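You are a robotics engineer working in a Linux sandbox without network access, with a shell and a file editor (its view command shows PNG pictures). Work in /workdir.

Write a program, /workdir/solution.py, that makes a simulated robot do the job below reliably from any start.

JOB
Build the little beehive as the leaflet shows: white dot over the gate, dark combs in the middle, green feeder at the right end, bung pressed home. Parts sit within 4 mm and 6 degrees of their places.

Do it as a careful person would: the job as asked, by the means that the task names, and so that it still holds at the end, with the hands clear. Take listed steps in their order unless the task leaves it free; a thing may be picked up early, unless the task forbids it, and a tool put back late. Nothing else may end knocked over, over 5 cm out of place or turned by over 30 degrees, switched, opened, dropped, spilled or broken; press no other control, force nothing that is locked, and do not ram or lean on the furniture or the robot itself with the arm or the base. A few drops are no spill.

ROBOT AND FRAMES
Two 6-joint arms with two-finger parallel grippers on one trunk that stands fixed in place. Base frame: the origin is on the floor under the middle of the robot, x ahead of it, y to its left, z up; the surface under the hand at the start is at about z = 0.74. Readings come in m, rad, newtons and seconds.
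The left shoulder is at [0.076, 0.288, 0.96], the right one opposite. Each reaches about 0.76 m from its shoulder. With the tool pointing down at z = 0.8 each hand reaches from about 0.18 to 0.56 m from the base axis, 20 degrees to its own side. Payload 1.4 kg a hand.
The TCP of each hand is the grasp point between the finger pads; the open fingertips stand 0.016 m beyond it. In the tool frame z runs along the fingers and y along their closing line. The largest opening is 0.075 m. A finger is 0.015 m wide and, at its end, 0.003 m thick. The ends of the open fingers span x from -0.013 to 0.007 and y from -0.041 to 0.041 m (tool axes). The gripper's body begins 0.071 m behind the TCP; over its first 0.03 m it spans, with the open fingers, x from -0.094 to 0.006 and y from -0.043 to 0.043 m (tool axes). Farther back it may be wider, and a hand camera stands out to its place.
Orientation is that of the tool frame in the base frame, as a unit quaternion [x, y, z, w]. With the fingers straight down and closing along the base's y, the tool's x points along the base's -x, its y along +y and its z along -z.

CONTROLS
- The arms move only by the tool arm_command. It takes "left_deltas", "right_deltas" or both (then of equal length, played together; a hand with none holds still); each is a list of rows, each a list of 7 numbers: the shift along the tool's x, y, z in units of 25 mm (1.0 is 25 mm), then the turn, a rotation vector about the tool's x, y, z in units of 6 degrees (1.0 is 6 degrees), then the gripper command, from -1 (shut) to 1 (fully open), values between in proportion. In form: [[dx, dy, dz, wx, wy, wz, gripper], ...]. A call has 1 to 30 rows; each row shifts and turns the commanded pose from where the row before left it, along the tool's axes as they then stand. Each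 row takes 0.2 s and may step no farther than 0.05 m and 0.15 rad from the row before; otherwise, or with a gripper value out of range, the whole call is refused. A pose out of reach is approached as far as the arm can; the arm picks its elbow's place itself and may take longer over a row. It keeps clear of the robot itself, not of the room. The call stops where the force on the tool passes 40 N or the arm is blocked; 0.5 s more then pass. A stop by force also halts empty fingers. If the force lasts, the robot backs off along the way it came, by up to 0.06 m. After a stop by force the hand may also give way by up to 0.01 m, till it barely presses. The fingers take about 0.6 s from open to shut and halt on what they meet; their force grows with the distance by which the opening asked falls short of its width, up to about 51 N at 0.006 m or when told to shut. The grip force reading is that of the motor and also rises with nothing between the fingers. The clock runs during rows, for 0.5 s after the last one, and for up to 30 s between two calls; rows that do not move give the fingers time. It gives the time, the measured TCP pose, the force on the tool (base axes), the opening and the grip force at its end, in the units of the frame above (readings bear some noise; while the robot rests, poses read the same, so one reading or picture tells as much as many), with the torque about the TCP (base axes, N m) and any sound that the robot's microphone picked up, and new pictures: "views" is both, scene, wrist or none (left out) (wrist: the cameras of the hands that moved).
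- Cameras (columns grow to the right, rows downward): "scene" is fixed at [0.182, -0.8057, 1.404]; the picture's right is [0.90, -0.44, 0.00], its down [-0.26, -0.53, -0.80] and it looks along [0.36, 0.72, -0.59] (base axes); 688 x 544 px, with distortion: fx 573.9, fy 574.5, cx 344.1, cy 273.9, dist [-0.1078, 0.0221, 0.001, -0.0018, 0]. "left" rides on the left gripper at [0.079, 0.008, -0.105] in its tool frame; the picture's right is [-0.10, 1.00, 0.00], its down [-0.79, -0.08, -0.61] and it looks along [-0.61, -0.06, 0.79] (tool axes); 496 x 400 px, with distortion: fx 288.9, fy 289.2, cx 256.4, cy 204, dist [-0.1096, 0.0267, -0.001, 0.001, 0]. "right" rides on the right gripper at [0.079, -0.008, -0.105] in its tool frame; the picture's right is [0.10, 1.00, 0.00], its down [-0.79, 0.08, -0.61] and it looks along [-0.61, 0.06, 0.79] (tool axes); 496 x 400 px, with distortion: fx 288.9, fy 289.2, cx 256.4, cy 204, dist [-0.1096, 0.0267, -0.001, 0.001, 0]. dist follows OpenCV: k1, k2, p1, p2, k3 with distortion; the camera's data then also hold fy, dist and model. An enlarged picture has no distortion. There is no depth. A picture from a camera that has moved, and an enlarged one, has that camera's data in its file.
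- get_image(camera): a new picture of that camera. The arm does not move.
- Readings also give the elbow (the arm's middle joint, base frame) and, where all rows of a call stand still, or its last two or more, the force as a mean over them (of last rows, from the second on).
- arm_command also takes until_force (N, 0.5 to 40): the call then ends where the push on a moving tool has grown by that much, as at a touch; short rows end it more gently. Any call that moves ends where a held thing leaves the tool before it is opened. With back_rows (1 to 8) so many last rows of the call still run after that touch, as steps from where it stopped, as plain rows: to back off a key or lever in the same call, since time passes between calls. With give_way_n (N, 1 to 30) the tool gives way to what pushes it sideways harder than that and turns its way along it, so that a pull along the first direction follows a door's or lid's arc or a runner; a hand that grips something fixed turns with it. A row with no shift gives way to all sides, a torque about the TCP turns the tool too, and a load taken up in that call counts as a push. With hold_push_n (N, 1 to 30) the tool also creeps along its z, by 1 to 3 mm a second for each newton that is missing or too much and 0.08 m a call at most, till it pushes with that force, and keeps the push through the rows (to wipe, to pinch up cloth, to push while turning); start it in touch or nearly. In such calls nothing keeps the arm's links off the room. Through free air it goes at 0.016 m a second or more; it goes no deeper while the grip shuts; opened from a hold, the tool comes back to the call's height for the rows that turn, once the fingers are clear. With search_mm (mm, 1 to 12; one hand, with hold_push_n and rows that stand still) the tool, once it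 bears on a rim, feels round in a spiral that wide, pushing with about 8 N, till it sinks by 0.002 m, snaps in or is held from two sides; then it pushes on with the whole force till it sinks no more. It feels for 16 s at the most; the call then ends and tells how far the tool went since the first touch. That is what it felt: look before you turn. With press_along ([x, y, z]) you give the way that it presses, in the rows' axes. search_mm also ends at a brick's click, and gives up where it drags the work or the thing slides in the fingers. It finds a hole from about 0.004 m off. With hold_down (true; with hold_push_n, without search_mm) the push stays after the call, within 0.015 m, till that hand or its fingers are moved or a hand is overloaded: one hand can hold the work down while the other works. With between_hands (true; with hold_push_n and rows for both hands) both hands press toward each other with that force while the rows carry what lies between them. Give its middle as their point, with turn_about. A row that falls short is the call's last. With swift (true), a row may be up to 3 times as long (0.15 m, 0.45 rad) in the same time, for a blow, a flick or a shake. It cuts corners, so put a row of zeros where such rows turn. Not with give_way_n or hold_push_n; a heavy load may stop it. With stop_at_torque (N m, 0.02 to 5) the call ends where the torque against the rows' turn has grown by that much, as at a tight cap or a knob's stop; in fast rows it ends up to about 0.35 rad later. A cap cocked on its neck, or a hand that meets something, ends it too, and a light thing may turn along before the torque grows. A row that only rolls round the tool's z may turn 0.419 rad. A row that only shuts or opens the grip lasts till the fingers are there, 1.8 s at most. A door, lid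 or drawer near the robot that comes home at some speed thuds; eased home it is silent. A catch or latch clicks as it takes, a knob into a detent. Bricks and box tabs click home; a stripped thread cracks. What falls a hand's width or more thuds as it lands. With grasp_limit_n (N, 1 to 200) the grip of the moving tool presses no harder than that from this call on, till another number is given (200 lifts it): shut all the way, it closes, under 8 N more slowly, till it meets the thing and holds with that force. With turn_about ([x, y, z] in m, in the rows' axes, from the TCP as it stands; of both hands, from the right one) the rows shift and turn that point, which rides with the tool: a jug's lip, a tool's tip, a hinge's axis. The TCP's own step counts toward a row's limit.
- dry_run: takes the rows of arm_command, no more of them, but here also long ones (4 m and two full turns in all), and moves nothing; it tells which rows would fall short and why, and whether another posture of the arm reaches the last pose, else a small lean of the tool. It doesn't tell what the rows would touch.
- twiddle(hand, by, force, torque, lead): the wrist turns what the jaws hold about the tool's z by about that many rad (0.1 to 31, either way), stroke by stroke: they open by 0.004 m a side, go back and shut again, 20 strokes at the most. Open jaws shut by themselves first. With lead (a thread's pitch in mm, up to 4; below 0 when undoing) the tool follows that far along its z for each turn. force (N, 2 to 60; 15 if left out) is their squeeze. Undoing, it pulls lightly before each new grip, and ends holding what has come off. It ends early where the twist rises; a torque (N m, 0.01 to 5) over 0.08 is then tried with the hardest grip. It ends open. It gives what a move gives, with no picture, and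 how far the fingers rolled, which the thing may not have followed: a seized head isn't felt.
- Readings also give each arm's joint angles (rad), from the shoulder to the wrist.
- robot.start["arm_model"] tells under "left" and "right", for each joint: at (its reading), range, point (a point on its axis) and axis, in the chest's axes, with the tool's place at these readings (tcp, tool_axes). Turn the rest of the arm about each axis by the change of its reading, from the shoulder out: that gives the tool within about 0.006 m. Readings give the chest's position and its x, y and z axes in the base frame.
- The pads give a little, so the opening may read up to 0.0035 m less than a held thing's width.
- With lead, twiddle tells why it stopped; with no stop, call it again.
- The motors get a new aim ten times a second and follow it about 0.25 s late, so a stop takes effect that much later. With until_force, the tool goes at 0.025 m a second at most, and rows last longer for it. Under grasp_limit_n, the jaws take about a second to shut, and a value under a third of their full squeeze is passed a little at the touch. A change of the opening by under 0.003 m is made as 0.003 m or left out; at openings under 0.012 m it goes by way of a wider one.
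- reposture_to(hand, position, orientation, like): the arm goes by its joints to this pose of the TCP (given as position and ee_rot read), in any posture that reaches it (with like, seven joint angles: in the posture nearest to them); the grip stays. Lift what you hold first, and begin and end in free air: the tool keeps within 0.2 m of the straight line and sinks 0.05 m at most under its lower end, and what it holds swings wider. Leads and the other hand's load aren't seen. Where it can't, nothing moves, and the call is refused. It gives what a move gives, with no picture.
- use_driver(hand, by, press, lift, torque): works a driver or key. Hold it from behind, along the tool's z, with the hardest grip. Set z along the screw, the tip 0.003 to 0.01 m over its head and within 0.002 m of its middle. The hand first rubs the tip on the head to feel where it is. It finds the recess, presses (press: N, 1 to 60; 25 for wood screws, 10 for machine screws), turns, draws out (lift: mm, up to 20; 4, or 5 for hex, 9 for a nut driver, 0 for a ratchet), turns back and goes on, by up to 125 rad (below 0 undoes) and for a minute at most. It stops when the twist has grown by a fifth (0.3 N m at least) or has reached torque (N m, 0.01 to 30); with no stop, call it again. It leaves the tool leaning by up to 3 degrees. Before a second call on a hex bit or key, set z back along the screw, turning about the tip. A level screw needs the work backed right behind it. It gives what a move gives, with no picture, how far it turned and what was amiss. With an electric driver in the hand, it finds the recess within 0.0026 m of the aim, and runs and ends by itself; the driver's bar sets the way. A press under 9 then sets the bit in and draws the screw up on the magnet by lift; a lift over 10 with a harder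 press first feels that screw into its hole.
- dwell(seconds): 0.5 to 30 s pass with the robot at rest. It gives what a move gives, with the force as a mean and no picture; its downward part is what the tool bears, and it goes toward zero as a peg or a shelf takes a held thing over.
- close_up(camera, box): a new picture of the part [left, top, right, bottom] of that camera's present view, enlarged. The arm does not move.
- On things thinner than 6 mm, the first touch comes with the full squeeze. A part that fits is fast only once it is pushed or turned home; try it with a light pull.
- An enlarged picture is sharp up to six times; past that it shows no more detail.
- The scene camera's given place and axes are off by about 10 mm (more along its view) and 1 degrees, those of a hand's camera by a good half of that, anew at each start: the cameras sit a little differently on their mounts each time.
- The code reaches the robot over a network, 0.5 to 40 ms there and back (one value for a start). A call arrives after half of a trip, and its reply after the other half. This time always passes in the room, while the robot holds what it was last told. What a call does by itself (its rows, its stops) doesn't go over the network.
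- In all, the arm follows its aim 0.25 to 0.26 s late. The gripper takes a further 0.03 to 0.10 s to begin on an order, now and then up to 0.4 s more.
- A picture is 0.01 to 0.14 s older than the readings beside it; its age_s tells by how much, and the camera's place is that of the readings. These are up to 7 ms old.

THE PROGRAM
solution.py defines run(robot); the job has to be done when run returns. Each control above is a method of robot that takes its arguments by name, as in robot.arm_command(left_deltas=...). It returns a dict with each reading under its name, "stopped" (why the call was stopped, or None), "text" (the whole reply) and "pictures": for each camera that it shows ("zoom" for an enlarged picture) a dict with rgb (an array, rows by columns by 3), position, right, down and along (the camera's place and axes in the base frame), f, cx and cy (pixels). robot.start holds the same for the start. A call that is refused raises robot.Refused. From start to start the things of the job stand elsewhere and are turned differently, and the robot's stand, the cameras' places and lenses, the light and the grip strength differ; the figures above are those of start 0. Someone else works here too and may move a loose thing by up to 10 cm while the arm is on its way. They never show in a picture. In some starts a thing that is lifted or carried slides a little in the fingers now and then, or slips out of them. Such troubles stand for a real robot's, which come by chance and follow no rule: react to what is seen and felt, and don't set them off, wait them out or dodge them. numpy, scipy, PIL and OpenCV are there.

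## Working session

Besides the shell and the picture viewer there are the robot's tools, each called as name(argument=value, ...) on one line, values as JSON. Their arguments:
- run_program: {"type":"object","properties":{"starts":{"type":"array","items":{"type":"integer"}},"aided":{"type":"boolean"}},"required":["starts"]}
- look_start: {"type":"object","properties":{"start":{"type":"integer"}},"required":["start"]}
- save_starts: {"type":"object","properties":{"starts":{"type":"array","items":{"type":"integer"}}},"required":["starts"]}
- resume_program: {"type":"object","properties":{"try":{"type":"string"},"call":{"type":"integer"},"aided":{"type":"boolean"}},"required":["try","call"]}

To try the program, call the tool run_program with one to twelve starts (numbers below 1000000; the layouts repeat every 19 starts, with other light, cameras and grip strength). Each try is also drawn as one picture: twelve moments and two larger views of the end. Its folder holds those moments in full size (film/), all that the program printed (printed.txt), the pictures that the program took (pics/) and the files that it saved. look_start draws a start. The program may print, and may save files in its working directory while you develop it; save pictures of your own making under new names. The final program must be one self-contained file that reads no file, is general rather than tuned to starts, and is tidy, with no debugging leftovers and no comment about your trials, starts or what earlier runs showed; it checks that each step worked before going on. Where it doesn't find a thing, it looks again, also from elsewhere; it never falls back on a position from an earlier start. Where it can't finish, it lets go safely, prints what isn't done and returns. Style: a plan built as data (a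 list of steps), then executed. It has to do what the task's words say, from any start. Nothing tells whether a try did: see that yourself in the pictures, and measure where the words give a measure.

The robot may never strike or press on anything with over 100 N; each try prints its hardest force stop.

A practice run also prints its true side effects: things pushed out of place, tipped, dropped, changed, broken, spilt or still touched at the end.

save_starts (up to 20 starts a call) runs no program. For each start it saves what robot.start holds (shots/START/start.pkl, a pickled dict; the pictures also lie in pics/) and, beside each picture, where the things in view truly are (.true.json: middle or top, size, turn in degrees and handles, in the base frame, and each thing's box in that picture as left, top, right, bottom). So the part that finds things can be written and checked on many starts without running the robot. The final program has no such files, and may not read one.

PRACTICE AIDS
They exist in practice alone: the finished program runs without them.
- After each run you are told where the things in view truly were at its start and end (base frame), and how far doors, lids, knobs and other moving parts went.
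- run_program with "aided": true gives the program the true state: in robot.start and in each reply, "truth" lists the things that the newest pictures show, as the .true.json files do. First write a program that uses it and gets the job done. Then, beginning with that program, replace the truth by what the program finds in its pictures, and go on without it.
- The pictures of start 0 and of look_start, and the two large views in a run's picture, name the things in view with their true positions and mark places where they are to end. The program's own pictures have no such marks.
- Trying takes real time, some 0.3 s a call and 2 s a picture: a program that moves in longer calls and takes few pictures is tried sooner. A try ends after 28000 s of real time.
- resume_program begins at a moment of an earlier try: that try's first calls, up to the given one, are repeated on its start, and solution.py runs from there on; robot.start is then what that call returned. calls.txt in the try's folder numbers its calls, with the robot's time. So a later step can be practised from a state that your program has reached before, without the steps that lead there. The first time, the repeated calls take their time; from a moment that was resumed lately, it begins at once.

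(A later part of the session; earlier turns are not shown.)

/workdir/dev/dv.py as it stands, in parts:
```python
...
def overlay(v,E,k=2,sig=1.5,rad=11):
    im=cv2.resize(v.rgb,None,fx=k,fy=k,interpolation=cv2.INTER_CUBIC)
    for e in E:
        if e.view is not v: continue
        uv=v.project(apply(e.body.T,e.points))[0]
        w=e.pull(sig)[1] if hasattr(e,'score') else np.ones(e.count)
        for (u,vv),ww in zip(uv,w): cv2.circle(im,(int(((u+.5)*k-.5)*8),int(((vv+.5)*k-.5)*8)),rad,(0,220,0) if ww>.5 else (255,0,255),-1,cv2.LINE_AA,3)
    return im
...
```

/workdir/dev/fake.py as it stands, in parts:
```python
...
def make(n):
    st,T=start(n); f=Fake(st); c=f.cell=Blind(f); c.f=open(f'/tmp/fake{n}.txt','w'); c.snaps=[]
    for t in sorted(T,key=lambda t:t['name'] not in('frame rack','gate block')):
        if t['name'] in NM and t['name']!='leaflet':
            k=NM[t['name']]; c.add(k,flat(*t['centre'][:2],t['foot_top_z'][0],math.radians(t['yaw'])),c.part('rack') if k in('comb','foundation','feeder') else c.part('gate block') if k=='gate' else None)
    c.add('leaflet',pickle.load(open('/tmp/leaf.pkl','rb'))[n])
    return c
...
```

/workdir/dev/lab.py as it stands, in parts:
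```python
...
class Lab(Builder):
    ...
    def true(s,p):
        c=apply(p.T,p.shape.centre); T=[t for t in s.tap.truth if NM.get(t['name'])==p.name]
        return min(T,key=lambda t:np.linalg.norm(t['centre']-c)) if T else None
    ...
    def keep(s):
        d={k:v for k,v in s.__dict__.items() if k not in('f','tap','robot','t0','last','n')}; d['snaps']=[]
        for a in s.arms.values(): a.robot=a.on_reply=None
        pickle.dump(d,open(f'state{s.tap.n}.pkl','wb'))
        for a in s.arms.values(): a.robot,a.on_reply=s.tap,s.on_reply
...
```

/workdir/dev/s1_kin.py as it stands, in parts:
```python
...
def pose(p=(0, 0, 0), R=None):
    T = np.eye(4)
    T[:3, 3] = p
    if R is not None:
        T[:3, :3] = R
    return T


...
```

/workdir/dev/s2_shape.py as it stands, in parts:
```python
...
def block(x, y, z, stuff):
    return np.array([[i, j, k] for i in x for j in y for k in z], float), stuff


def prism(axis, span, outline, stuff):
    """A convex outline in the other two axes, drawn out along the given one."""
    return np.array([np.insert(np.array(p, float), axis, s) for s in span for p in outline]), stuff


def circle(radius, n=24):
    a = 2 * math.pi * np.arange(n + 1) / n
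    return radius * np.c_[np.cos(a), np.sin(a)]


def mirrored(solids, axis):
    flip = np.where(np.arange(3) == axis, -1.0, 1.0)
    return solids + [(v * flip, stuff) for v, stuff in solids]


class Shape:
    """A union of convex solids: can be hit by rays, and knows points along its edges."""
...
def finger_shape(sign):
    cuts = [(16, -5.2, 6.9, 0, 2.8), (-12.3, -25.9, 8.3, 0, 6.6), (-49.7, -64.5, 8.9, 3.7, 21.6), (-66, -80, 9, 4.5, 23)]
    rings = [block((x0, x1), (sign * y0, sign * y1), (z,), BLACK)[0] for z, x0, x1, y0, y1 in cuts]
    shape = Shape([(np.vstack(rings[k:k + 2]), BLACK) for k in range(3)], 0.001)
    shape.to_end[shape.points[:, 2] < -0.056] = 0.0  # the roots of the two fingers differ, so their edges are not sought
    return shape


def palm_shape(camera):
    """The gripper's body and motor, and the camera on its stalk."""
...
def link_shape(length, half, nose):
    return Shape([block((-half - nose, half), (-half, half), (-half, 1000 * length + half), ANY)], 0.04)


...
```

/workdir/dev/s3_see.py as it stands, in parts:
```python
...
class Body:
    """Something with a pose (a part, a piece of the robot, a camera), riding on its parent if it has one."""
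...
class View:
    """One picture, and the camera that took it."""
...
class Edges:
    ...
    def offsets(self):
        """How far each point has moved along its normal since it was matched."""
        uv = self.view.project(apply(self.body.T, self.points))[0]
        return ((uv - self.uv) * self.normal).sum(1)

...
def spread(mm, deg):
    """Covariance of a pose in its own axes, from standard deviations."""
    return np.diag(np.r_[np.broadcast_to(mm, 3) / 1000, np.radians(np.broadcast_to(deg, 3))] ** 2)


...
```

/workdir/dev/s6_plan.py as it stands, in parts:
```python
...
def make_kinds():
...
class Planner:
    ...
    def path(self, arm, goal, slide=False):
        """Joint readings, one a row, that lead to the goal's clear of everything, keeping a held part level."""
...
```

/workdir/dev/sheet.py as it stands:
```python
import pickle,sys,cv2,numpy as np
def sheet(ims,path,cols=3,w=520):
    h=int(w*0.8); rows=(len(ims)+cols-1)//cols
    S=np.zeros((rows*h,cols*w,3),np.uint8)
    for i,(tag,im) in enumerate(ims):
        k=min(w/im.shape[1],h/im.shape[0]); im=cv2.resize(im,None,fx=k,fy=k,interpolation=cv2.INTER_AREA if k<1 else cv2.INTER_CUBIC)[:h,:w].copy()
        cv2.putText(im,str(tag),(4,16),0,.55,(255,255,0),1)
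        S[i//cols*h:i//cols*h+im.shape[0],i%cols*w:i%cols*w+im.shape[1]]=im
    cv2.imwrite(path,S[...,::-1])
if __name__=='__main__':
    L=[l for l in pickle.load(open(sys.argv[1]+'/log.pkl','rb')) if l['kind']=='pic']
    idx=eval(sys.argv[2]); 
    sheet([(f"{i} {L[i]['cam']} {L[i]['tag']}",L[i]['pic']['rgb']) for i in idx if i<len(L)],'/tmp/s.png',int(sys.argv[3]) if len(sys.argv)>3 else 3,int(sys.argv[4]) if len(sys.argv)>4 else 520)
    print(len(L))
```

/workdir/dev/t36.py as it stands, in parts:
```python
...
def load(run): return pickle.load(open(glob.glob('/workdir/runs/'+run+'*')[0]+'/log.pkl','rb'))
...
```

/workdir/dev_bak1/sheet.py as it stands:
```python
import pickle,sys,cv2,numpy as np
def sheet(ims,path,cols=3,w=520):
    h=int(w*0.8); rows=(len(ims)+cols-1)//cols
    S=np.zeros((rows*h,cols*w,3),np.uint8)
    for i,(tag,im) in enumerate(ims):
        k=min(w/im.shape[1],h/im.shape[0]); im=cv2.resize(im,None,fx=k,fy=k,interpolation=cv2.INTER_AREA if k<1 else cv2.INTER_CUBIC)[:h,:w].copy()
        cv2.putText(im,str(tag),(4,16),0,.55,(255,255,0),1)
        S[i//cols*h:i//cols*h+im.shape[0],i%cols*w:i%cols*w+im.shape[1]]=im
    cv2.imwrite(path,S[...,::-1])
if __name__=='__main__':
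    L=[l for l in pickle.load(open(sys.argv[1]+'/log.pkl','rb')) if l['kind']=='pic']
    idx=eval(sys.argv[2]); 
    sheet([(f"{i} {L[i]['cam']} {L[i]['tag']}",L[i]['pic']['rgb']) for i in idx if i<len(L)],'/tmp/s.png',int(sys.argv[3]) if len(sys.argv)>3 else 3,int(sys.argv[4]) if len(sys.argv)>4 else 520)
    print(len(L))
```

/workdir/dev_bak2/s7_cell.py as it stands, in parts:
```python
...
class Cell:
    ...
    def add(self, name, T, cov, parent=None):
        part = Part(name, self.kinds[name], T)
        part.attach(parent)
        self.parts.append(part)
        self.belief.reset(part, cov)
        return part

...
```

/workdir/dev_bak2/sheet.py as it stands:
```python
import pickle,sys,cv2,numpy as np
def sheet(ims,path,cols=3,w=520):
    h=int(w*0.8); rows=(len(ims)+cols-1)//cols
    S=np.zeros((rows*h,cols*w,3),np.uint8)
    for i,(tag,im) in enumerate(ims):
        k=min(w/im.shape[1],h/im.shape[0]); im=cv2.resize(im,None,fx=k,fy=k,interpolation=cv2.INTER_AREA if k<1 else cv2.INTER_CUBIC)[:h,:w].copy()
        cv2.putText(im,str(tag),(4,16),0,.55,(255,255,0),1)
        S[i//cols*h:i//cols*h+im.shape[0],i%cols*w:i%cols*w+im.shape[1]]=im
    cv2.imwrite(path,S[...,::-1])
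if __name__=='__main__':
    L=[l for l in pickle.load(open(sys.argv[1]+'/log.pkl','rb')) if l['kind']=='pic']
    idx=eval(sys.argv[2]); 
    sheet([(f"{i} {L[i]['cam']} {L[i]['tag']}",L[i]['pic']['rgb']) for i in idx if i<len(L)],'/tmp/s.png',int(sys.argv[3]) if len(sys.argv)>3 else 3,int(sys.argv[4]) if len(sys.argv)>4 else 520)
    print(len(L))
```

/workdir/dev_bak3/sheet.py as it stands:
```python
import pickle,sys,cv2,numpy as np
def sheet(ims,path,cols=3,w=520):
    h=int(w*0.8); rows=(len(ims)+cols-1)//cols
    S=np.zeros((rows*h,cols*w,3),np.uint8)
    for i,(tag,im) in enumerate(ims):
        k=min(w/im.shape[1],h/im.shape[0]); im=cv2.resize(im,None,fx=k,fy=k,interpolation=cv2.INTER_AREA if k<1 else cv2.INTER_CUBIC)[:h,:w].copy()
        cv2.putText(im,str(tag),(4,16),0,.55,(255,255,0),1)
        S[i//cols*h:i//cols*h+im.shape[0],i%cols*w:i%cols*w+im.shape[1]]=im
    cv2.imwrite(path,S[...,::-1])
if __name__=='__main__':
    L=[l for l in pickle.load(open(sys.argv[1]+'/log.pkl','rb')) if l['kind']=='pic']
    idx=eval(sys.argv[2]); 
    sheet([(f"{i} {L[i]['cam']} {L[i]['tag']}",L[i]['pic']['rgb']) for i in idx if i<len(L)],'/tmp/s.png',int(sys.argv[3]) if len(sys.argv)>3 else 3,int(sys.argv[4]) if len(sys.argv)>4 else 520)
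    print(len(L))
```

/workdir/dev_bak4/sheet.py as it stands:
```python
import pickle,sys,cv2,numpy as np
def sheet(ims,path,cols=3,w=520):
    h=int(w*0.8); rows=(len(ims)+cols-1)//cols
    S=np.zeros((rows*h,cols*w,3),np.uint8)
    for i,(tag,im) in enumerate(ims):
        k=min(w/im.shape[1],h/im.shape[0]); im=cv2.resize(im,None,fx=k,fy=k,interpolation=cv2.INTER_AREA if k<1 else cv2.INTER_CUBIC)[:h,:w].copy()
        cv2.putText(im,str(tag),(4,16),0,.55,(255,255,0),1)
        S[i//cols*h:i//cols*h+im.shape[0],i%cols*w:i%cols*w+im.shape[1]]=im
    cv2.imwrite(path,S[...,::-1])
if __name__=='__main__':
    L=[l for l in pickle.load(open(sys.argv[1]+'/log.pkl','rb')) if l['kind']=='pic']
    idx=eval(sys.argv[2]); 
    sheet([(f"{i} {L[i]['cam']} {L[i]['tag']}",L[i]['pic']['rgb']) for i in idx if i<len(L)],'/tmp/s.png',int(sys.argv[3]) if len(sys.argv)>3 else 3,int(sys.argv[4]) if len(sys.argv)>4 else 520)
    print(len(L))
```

View /tmp/s.png

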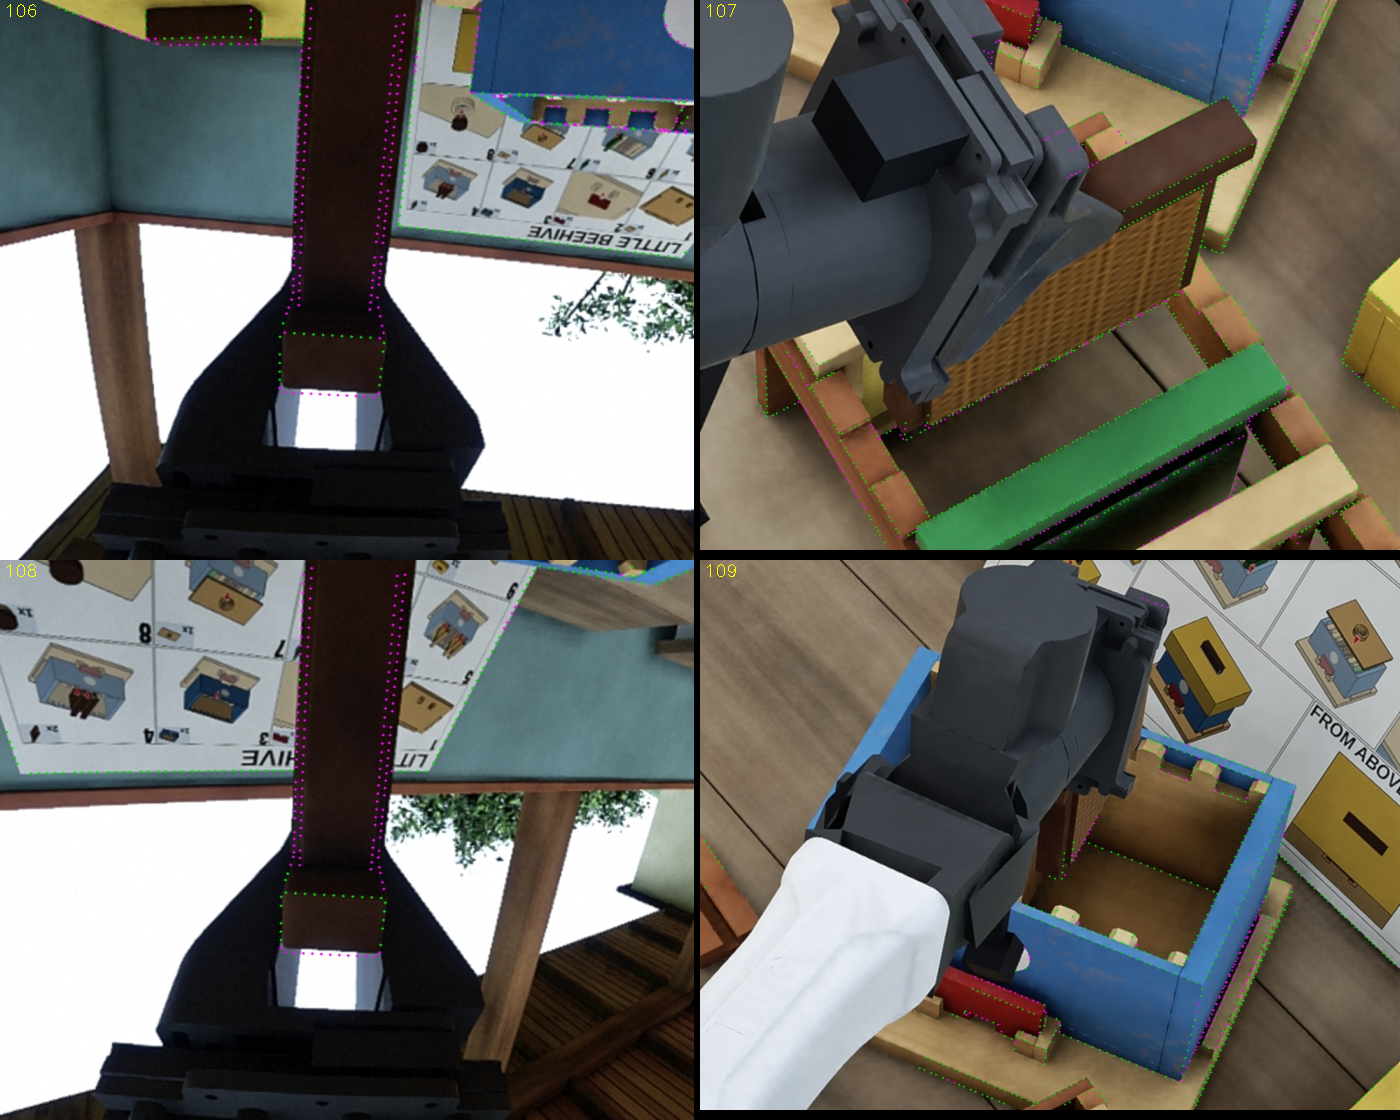

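```bash
cd /workdir; python3 - <<'E'
import json,glob
f=sorted(glob.glob('shots/*/pics/*scene*.true.json'))[0]
d=json.load(open(f))
d=d if isinstance(d,list) else d.get('things',d)
for t in d:
    if 'frame' in t['name']: print({k:t[k] for k in t if k not in('box',)})
E
cd dev; python3 - <<'E'
import cv2
a=cv2.imread('/workdir/runs/021_start73/r107.jpg'); b=cv2.imread('/workdir/runs/021_start73/r106.jpg')
print(a.shape,b.shape)
import numpy as np
g=lambda im:(255*(im/255.)**0.5).astype('uint8')
a=cv2.resize(g(a)[60:480,200:620],None,fx=2,fy=2,interpolation=cv2.INTER_CUBIC); b=cv2.resize(g(b)[0:300,150:350],None,fx=2.8,fy=2.8,interpolation=cv2.INTER_CUBIC)
cv2.imwrite('/tmp/s.png',np.hstack([a,b[:840]]))
E
```

```text
{'name': 'foundation frame', 'centre': [0.411, -0.193, 0.797], 'size': [0.018, 0.132, 0.097], 'yaw': -92.0, 'tilt': 0, 'foot_top_z': [0.749, 0.846]}
{'name': 'foundation frame', 'centre': [0.407, -0.316, 0.797], 'size': [0.018, 0.132, 0.097], 'yaw': -92.0, 'tilt': 0, 'foot_top_z': [0.749, 0.846]}
{'name': 'comb frame', 'centre': [0.409, -0.234, 0.797], 'size': [0.02, 0.132, 0.097], 'yaw': -92.0, 'tilt': 0, 'foot_top_z': [0.749, 0.846]}
{'name': 'comb frame', 'centre': [0.404, -0.398, 0.797], 'size': [0.02, 0.132, 0.097], 'yaw': -92.0, 'tilt': 0, 'foot_top_z': [0.749, 0.846]}
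{'name': 'foundation frame', 'centre': [0.405, -0.357, 0.797], 'size': [0.018, 0.132, 0.097], 'yaw': -92.0, 'tilt': 0, 'foot_top_z': [0.749, 0.846]}
{'name': 'frame feeder', 'centre': [0.408, -0.275, 0.797], 'size': [0.022, 0.132, 0.097], 'yaw': -92.0, 'tilt': 0, 'foot_top_z': [0.749, 0.846]}
{'name': 'frame rack', 'centre': [0.407, -0.295, 0.789], 'size': [0.266, 0.14, 0.098], 'yaw': -92.0, 'tilt': 0, 'foot_top_z': [0.74, 0.838]}
(541, 688, 3) (400, 496, 3)
```

View /tmp/s.png

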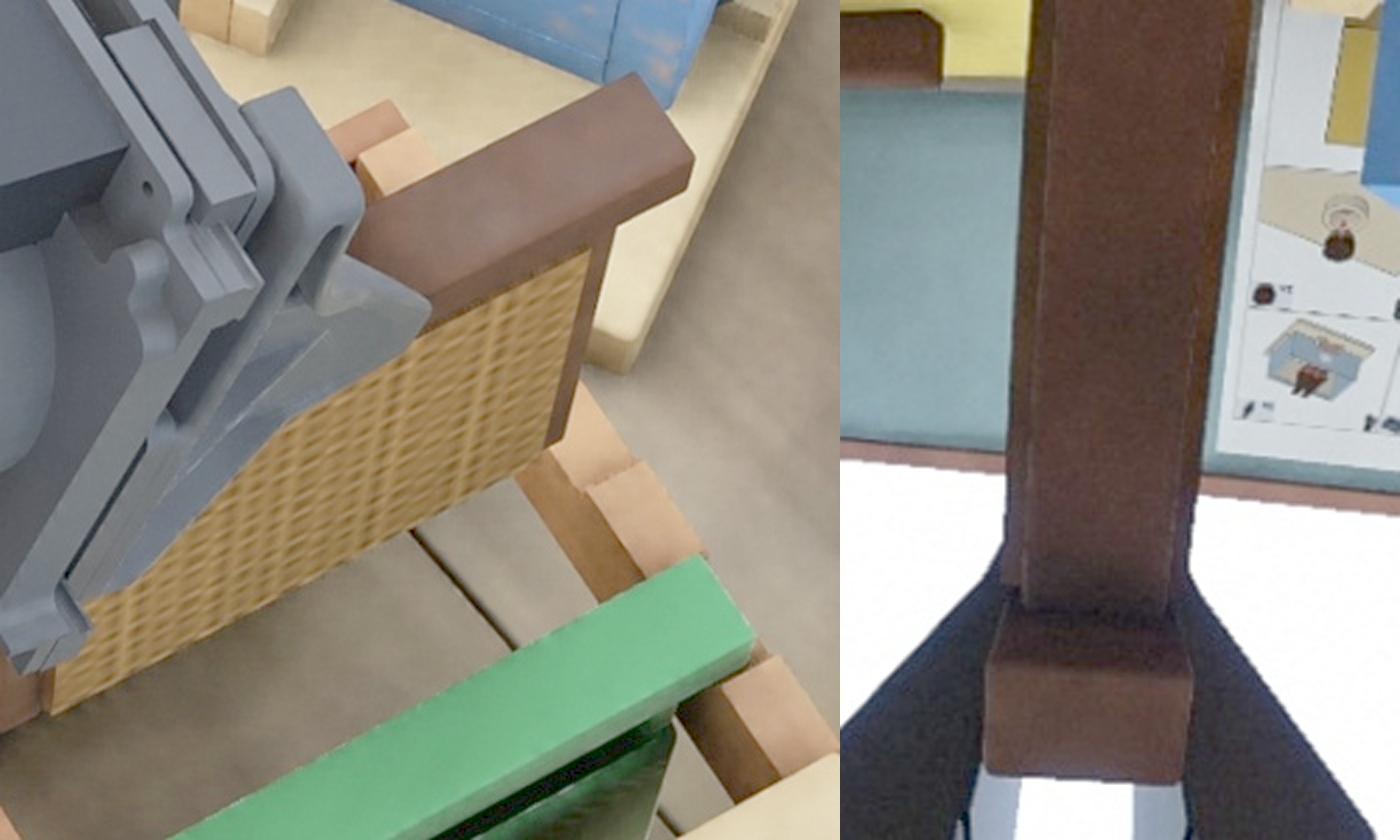

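```bash
cd /workdir/dev; grep -n "fee:\|feeder" /workdir/runs/021_start59/log.txt | cut -c1-200 | head -50; grep -n "fee:\|feeder" /workdir/runs/021_start60/log.txt | cut -c1-200 | head -30
```

```text
20:[10 24s 39] frames ['comb', 'foundation', 'foundation', 'feeder', 'comb', 'foundation'] [[9.7 9.7 0.  0.  0.  0. ]
122:[196 395s 461]   o63 fee:0.4/45/0.4 righ[ 2.   0.  -1.8 -0.   0.1  0.3] 
174:[317 583s 672]   o101 fou:0.9/219/0.9 fee:0.5/80/0.4 
189:[347 629s 731]   o113 com:0.2/24/0.3 fee:0.7/160/0.4 BAD comb
206:[370 663s 786] ROUTE feeder (410,-257,749,89) r35[0 0]>(463,9,770,160) 0.5
207:[374 672s 794]   o129 fee:0.7/133/0.4 
208:[374 672s 794] best of feeder [6.8] [0.2 0.1 0.1 0.  0.  0.1]
209:[374 672s 795] best of feeder [6.8] [0.1 1.7 0.3 0.6 0.  0.4]
212:[380 680s 805]   o131 fee:0.7/184/0.5 com:0.1/10/0.4 
213:[384 690s 819]   o133 com:0.4/48/0.4 fee:0.5/124/0.5 com:0.4/49/0.4 
214:[389 696s 826]   o135 com:0.4/51/0.4 fee:0.5/121/0.4 com:0.3/52/0.4 
215:[389 696s 826] best of feeder [5.6] [ 0.  0.  0. -0. -0.  0.]
216:[389 696s 826] best of feeder [4.9] [-0.2 -2.  -0.6 -0.2  0.3  0.2]
219:[395 704s 836]   o137 com:0.3/100/0.3 fee:0.4/59/0.4 com:0.3/66/0.3 feed[-1.9 -0.6 -0.7 -0.2  0.9 -0.4] BAD comb
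220:[395 704s 836]   o139 fee:0.3/57/0.3 com:0.3/66/0.3 BAD feeder
222:[395 704s 837] best of feeder [3.9] [ 0.   0.  -0.2  0.   0.  -0.1]
223:[395 704s 838] best of feeder [7.6 5.7 4.2 4.9 3.8 4.6 3.2] [-2.4 51.3 21.7 44.   2.  -1.7]
224:[395 704s 838]   o143 fee:0.7/32/0.7 com:0.3/66/0.3 
226:[401 714s 848]   o145 fee:0.5/41/0.5 com:0.3/68/0.3 
230:[406 719s 856]   o147 fee:0.5/52/0.5 com:0.3/71/0.3 
234:[412 726s 868]   o149 fee:0.5/57/0.4 com:0.3/68/0.3 
235:[412 726s 868] best of feeder [5.5] [-0. -0.  0.  0.  0.  0.]
236:[412 726s 868] best of feeder [5.4] [ 6.3 -4.8 -1.8 -0.7 -3.4 -0.1]
240:[418 733s 879]   o151 fee:0.3/54/0.4 com:0.3/69/0.4 BAD feeder
242:[418 733s 880] best of feeder [5.] [-0.1  0.1  0.   0.   0.   0. ]
243:[418 733s 881] best of feeder [5.1 5.2 4.7 4.9 2.9 4.5 2.6] [ 0.7 66.3 16.  44.  -0.9  0.9]
244:[418 733s 881]   o155 fee:0.3/54/0.3 com:0.4/71/0.4 feed[ 5.6 -4.2 -1.9 -0.7 -3.  -0.3] BAD feeder
246:[418 733s 882] MISHAP the feeder is not where it was
247:[420 739s 889] ROUTE feeder (464,10,885,160) >(463,9,770,160) 0.3
248:[423 741s 893]   o159 com:0.3/48/0.4 fee:0.4/134/0.4 com:0.4/48/0.4 feed[ 3.6 -3.6 -1.4 -0.6 -1.9 -0.1] 
249:[423 741s 893] best of feeder [4.5] [ 0.1 -0.1 -0.  -0.  -0.  -0. ]
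250:[423 741s 893] best of feeder [5.1] [ 0.2 -0.1  0.  -0.  -0.1  0.1]
251:[427 745s 899]   o161 com:0.4/52/0.4 fee:0.4/110/0.3 com:0.4/52/0.4 BAD feeder
253:[427 745s 899] best of feeder [4.4] [ 0.  -0.1  0.  -0.  -0.  -0. ]
254:[427 745s 900] best of feeder [4.7 4.1 4.4 4.  3.8 3.5 3.5] [-1.7 57.7 11.8 44.4  0.6 -1. ]
255:[427 745s 901]   o165 com:0.4/52/0.4 fee:0.4/109/0.4 com:0.4/52/0.4 
259:[433 754s 913]   o167 com:0.4/51/0.4 fee:0.3/106/0.3 com:0.4/52/0.4 righ[-1.7  0.7 -1.4  0.1 -0.2 -0.2] BAD feeder
261:[433 754s 914] best of feeder [4.8] [ 0.  -0.  -0.1 -0.   0.  -0. ]
262:[433 754s 914] best of feeder [5.1 4.1 4.5 3.9 3.4 3.9 3.6] [-2.5 60.4 12.1 46.5  1.2 -0.9]
263:[433 754s 915]   o171 com:0.3/50/0.4 fee:0.3/104/0.3 com:0.4/51/0.4 BAD feeder
265:[433 754s 915] MISHAP the feeder is not where it was
266:[434 758s 921] ROUTE feeder (465,7,906,160) =(350,-60,920,160)l70[  0 -42]>(463,9,770,160) 21.0
267:[437 764s 929]   o175 com:0.4/55/0.4 fee:0.7/90/0.7 feed[ 0.3  3.9  1.6  1.  -0.5  0.4] 
268:[441 775s 942]   o177 com:0.3/28/0.4 fee:0.8/44/0.7 com:0.4/30/0.4 
271:[453 802s 974]   o179 com:0.4/29/0.4 fee:0.7/122/0.5 feed[ 1.2  1.9  0.5  0.9 -0.4 -0.3] 
272:[456 809s 983]   o181 com:0.4/25/0.4 fee:0.7/121/0.7 com:0.1/26/0.2 feed[ 2.3  1.1 -0.1 -0.1 -1.3 -0.4] BAD comb
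273:[456 809s 984]   o183 com:0.4/25/0.4 fee:0.8/118/0.7 feed[ 2.3  1.2 -0.1 -0.1 -1.3 -0.4] 
274:[462 817s 994]   o185 fee:0.8/123/0.7 com:0.4/36/0.4 feed[-2.7  1.   0.1 -0.   1.4  0.3] 
276:[472 830s 1010]   o187 com:0.4/32/0.4 fee:0.7/123/0.7 com:0.3/36/0.4 BAD comb
277:[472 830s 1011]   o189 com:0.4/32/0.4 fee:0.7/126/0.7 
17:[7 14s 26] frames ['comb', 'foundation', 'foundation', 'feeder', 'comb', 'foundation'] [[9.8 9.8 0.  0.  0.  0. ]
153:[243 451s 526]   o93 fou:0.8/242/0.7 fee:0.4/66/0.4 
193:[305 544s 639] ROUTE feeder (454,-212,749,89) r45[0 0]>(543,21,769,129) 0.9
197:[313 559s 654]   o135 box:0.4/81/0.4 fee:0.8/206/0.6 feed[-2.5 -0.3 -0.8 -0.1  1.5  0.1] 
198:[316 568s 668]   o137 com:0.3/47/0.4 fee:0.5/145/0.5 com:0.3/42/0.3 BAD comb
199:[316 568s 669]   o139 com:0.3/47/0.4 fee:0.5/145/0.5 
200:[320 573s 676]   o141 com:0.3/51/0.4 fee:0.5/142/0.5 com:0.3/45/0.3 BAD comb
201:[320 573s 676]   o143 com:0.3/51/0.4 fee:0.5/144/0.4 BAD comb
202:[320 573s 677]   o145 fee:0.4/144/0.4 
203:[320 573s 678] best of feeder [4.9] [ 0. -0. -0.  0. -0.  0.]
204:[320 573s 678] best of feeder [5.4] [ 0.4 -0.1 -0.2  0.  -0.2 -0. ]
207:[324 579s 686]   o147 com:0.3/66/0.3 fee:0.3/73/0.4 com:0.2/62/0.3 BAD feeder
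209:[324 579s 687] best of feeder [5.4] [ 0.   0.2  0.  -0.  -0.  -0. ]
210:[324 579s 688] best of feeder [5.1 3.3 3.2 3.6 2.6 2.9 2.1] [ 4.2 53.4 13.  36.  -2.9  1.5]
211:[324 579s 688]   o151 com:0.3/66/0.3 fee:0.4/68/0.4 com:0.2/61/0.3 BAD feeder
213:[324 579s 689] MISHAP the feeder is not where it was
214:[326 586s 697] ROUTE feeder (546,21,883,129) >(543,21,769,129) 0.5
215:[329 588s 702]   o155 com:0.3/48/0.3 fee:0.6/138/0.5 com:0.3/41/0.3 righ[ 1.7 -2.4  1.1  0.3  0.2  0.2] BAD comb comb
216:[329 588s 702]   o157 fee:0.6/139/0.5 righ[ 1.7 -2.5  1.1  0.3  0.2  0.2] 
217:[332 591s 708]   o159 com:0.3/53/0.4 fee:0.5/140/0.5 com:0.3/46/0.3 BAD comb comb
218:[332 591s 708]   o161 fee:0.5/140/0.5 
221:[337 598s 718]   o163 com:0.3/67/0.4 fee:0.4/71/0.5 com:0.3/87/0.3 
226:[347 610s 733]   o165 com:0.3/76/0.3 fee:0.4/74/0.4 com:0.2/78/0.3 righ[ 2.3  0.7  1.1  0.1  0.3 -0. ] BAD comb
227:[347 610s 734]   o167 com:0.3/84/0.3 fee:0.4/75/0.4 righ[ 2.2  0.7  1.1  0.1  0.3 -0. ] BAD comb
228:[347 610s 735]   o169 fee:0.4/75/0.4 righ[ 2.3  0.7  1.1  0.1  0.3 -0. ] 
229:[347 610s 735] best of feeder [5.1] [ 0. -0.  0.  0. -0. -0.]
230:[347 610s 735] best of feeder [5.3] [ 20.6   1.9   4.5   0.6 -12.5   0.2]
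```

```bash
cd /workdir/dev; cat > sr.py <<'E'
# sheet of overlays, brightened: run "[n,..]" cols w [raw]
import sys,cv2,glob,numpy as np
sys.path.insert(0,'/workdir/dev')
from sheet import sheet
run=sys.argv[1]; idx=eval(sys.argv[2]); cols=int(sys.argv[3]); w=int(sys.argv[4]); k='r' if len(sys.argv)>5 else 'o'
run=glob.glob(f'/workdir/runs/{run}*')[0]
g=lambda im:(255*(im/255.)**0.55).astype('uint8')
sheet([(i,g(cv2.imread(f'{run}/{k}{i:03d}.jpg'))[...,::-1]) for i in idx if glob.glob(f'{run}/o{i:03d}.jpg')],'/tmp/s.png',cols,w)
E
python3 sr.py 021_start59 "[131,132,137,138,179,180]" 2 640
```

```text
(no output)
```

View /tmp/s.png

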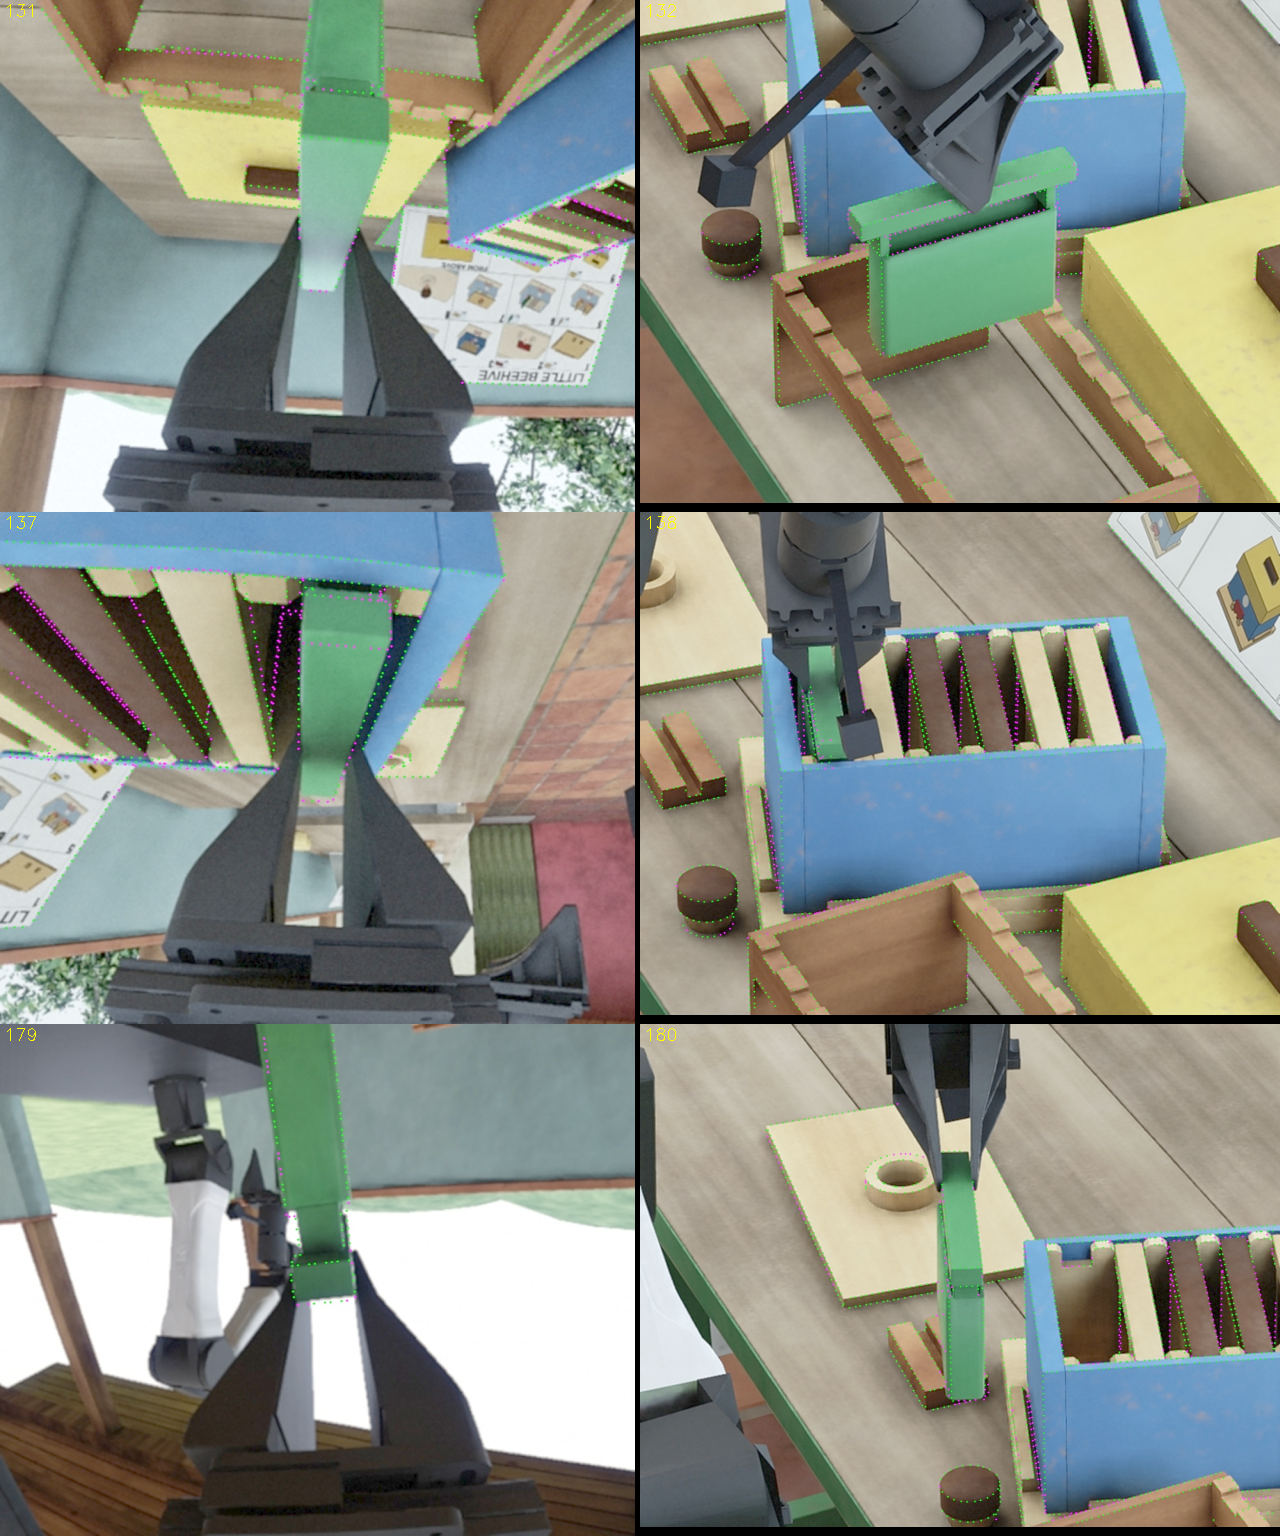

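```bash
cd /workdir/dev; python3 - <<'E'
import cv2,numpy as np
R='/workdir/runs/021_start59/'
g=lambda im:(255*(im/255.)**0.6).astype('uint8')
def c(n,x0,y0,x1,y1,h=800):
    a=g(cv2.imread(R+f'r{n:03d}.jpg'))[y0:y1,x0:x1]; f=h/a.shape[0]
    return cv2.resize(a,(int(a.shape[1]*f),h),interpolation=cv2.INTER_CUBIC)
cv2.imwrite('/tmp/s.png',np.hstack([c(179,190,20,300,230),c(180,300,130,400,420),c(132,210,140,490,400)]))
E
```

```text
(no output)
```

View /tmp/s.png

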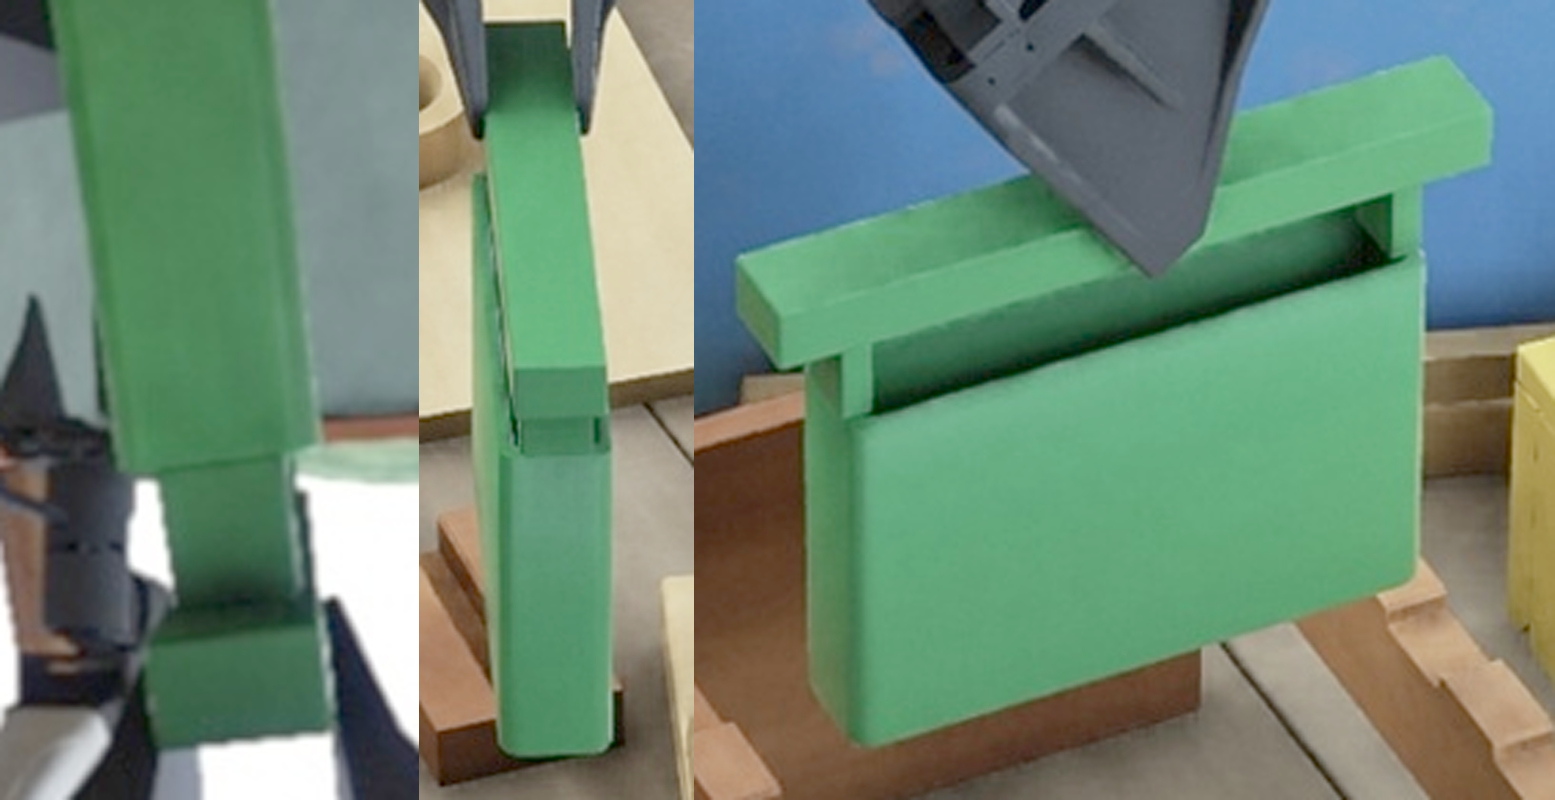

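```bash
cd /workdir/dev; cat > t45.py <<'E'
# shape fit of held frames on saved snaps
from lab import *
import glob,sys,re
def load(runs,name,most=14):
    out=[]
    for run in runs:
        d=glob.glob('/workdir/runs/'+run+'*')[0]
        try: snaps=pickle.load(open(d+'/snaps.pkl','rb'))
        except Exception: continue
        seen=set()
        for n,camT,cname,f,c,dist,ps in snaps:
            for k,(pn,T) in enumerate(ps):
                if pn==name and T[2,3]>0.80 and T[2,2]>0.99:
                    key=(cname,tuple(np.round(camT[:3,3],2)),tuple(np.round(T[:3,3],2)))
                    if key in seen: continue
                    seen.add(key); out.append((d,n,camT,cname,f,c,dist,ps,k))
    return out
KS=make_kinds()
def setup(item):
    d,n,camT,cname,f,c,dist,ps,k=item
    v=View(dict(rgb=cv2.imread(f'{d}/r{n:03d}.jpg')[...,::-1],f=f[0],fy=f[1],cx=c[0],cy=c[1],dist=dist),Body(cname,None,camT))
    bodies=[]; fi=0; li=0; part=None
    for j,(pn,T) in enumerate(ps):
        if pn in KS: sh=KS[pn].shape
        elif pn=='finger': sh=FS[fi%2]; fi+=1
        elif pn=='limb': sh=LS[li%3]; li+=1
        else: sh=PS
        b=Body(pn,sh,T); bodies.append(b)
        if j==k: part=b
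    return v,bodies,part,part.local.copy()
FS=[finger_shape(s) for s in(-1,1)]; LS=[link_shape(*s) for s in LIMBS]; PS=palm_shape(pose((0.079,0,-0.105),np.array([[0,-.79,-.61],[1,0,0],[0,-.61,.79]])))
def score(S,shape,keep=None):
    r=[]
    for v,bodies,part,T0 in S:
        part.shape=shape; part.local=T0.copy()
        F=Fit([v],[part],bodies,[part],spread(2,1)).run(14)
        if not F.edges: r.append((0,0)); continue
        e=F.edges[0]; miss=e.place-e.offsets()[:,None]
        w=(np.minimum(1,2*e.score)*np.exp(-.5*(miss/.8)**2)).max(1); out=e.outward!=0
        r.append((w[out].sum(),out.sum()))
        if keep is not None: keep.append((v,F.edges))
    r=np.array(r); return r[:,0].sum()/r[:,1].sum()
def descend(S,make,p,steps):
    best=score(S,make(**p)); print('start',best,flush=True)
    for rnd in range(2):
        for k,st in steps.items():
            st=st/(1+rnd)
            for s in(1,-1):
                moved=False
                while True:
                    q=dict(p); q[k]=p[k]+s*st
                    try: sc=score(S,make(**q))
                    except Exception: break
                    if sc>best+1e-3: best,p,moved=sc,q,True
                    else: break
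                if moved: break
            print(k,p[k],round(best,3),flush=True)
    return p
def comb(half=10,wy=48,z0=7,z1=85,sx=7,sy=55,b0=0,tx=9,ty=66,t0=85,wood=DARK):
    bars = [block((-tx, tx), (-ty, ty), (t0, 97), wood), block((-sx, sx), (-48, 48), (b0, 7), wood)]
    return Shape(bars + mirrored([block((-sx, sx), (48, sy), (b0, t0), wood)], 1) + [block((-half, half), (-wy, wy), (z0, z1), WAX)])
def feeder(hx=11,hy=55,r=3.5,z0=0.5,z1=72,sx=7,sy=55,s0=48,tx=9,ty=66,t0=85):
    c=circle(r,16)[:5]+(hx-r,hy-r); o=[q*s for q in c for s in((1,1),(1,-1),(-1,1),(-1,-1))]
    return Shape([block((-tx, tx), (-ty, ty), (t0, 97), GREEN), prism(2,(z0,z1),o,GREEN)] + mirrored([block((-sx, sx), (s0, sy), (z1, t0), GREEN)], 1))
if __name__=='__main__':
    name=sys.argv[1]; items=load(['021_start59','021_start60','021_start57','021_start73','020','019'],name)
    rng=np.random.default_rng(0); hand=[i for i in items if i[3]!='scene']; sc=[i for i in items if i[3]=='scene']
    print(len(hand),len(sc)); pick=lambda L,n:[L[k] for k in rng.permutation(len(L))[:n]]
    S=[setup(i) for i in pick(hand,12)+pick(sc,10)]
    print('old',score(S,KS[name].shape))
    if name=='comb': p=descend(S,comb,dict(half=10,wy=48,z0=7,z1=85,sx=7,sy=55,b0=0,tx=9,ty=66,t0=85),dict(half=.5,z0=2,sx=.5,sy=.6,wy=1,z1=1,b0=.6,tx=.3,ty=.6,t0=.6)); sh=comb(**p)
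    else: p=descend(S,feeder,dict(hx=11,hy=55,r=3.5,z0=0.5,z1=72,sx=7,sy=55,s0=48,tx=9,ty=66,t0=85),dict(hx=.5,r=1,hy=.6,z0=.8,z1=1,sx=.5,sy=.6,tx=.3,ty=.6,t0=.6)); sh=feeder(**p)
    print(p); K=[]; score(S,sh,K)
    from sheet import sheet
    g=lambda im:(255*(im/255.)**0.6).astype('uint8')
    sheet([(i,g(overlay(v,e))) for i,(v,e) in enumerate(K[:6]+K[-6:])],f'/tmp/{name}.png',4,480)
E
export OMP_NUM_THREADS=1 OPENBLAS_NUM_THREADS=1; (python3 t45.py comb > /tmp/c.txt 2>&1 &) ; timeout 560 python3 t45.py feeder > /tmp/f.txt 2>&1; sleep 20; cat /tmp/c.txt /tmp/f.txt
```

```text
[ WARN:0@2.566] global loadsave.cpp:275 findDecoder imread_('/workdir/runs/019_start42/r070.jpg'): can't open/read file: check file path/integrity
55 50
Traceback (most recent call last):
  File "/workdir/dev/t45.py", line 69, in <module>
    S=[setup(i) for i in pick(hand,12)+pick(sc,10)]
       ~~~~~^^^
  File "/workdir/dev/t45.py", line 21, in setup
    v=View(dict(rgb=cv2.imread(f'{d}/r{n:03d}.jpg')[...,::-1],f=f[0],fy=f[1],cx=c[0],cy=c[1],dist=dist),Body(cname,None,camT))
                    ~~~~~~~~~~~~~~~~~~~~~~~~~~~~~~~^^^^^^^^^^
TypeError: 'NoneType' object is not subscriptable
[ WARN:0@2.650] global loadsave.cpp:275 findDecoder imread_('/workdir/runs/019_start42/r160.jpg'): can't open/read file: check file path/integrity
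27 20
Traceback (most recent call last):
  File "/workdir/dev/t45.py", line 69, in <module>
    S=[setup(i) for i in pick(hand,12)+pick(sc,10)]
       ~~~~~^^^
  File "/workdir/dev/t45.py", line 21, in setup
    v=View(dict(rgb=cv2.imread(f'{d}/r{n:03d}.jpg')[...,::-1],f=f[0],fy=f[1],cx=c[0],cy=c[1],dist=dist),Body(cname,None,camT))
                    ~~~~~~~~~~~~~~~~~~~~~~~~~~~~~~~^^^^^^^^^^
TypeError: 'NoneType' object is not subscriptable
```

```bash
cd /workdir/dev; sed -i "s/,'020','019'\]/,'020']/; s/if pn==name and T\[2,3\]>0.80/if pn==name and glob.glob(f'{d}\/r{n:03d}.jpg') and T[2,3]>0.80/" t45.py
export OMP_NUM_THREADS=1 OPENBLAS_NUM_THREADS=1; (python3 t45.py comb > /tmp/c.txt 2>&1 &) ; timeout 560 python3 t45.py feeder > /tmp/f.txt 2>&1; sleep 20; cat /tmp/c.txt /tmp/f.txt
```

```text
40 38
old 0.3128879897007055
start 0.37339744235438227
half 10 0.373
z0 5.0 0.384
sx 7 0.384
sy 55 0.384
wy 48 0.384
z1 84.0 0.396
b0 0 0.396
tx 9 0.396
ty 66 0.396
t0 85 0.396
half 9.75 0.412
z0 6.0 0.422
sx 7 0.422
sy 55 0.422
wy 48 0.422
z1 84.0 0.422
b0 0.6 0.427
tx 8.85 0.429
ty 66 0.429
t0 85 0.429
{'half': 9.75, 'wy': 48, 'z0': 6.0, 'z1': 84.0, 'sx': 7, 'sy': 55, 'b0': 0.6, 'tx': 8.85, 'ty': 66, 't0': 85}
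24 17
old 0.37015439318063575
start 0.41025039313125494
hx 11 0.41
r 3.5 0.41
hy 55 0.41
z0 2.9000000000000004 0.417
z1 69.0 0.43
sx 6.5 0.433
sy 55.6 0.435
tx 8.7 0.442
ty 65.4 0.443
t0 85 0.443
hx 11 0.443
r 3.5 0.443
hy 55 0.443
z0 2.9000000000000004 0.443
z1 69.0 0.443
sx 6.5 0.443
sy 55.00000000000001 0.447
tx 8.7 0.447
ty 65.4 0.447
t0 85.3 0.454
{'hx': 11, 'hy': 55, 'r': 3.5, 'z0': 2.9000000000000004, 'z1': 69.0, 'sx': 6.5, 'sy': 55.00000000000001, 's0': 48, 'tx': 8.7, 'ty': 65.4, 't0': 85.3}
```

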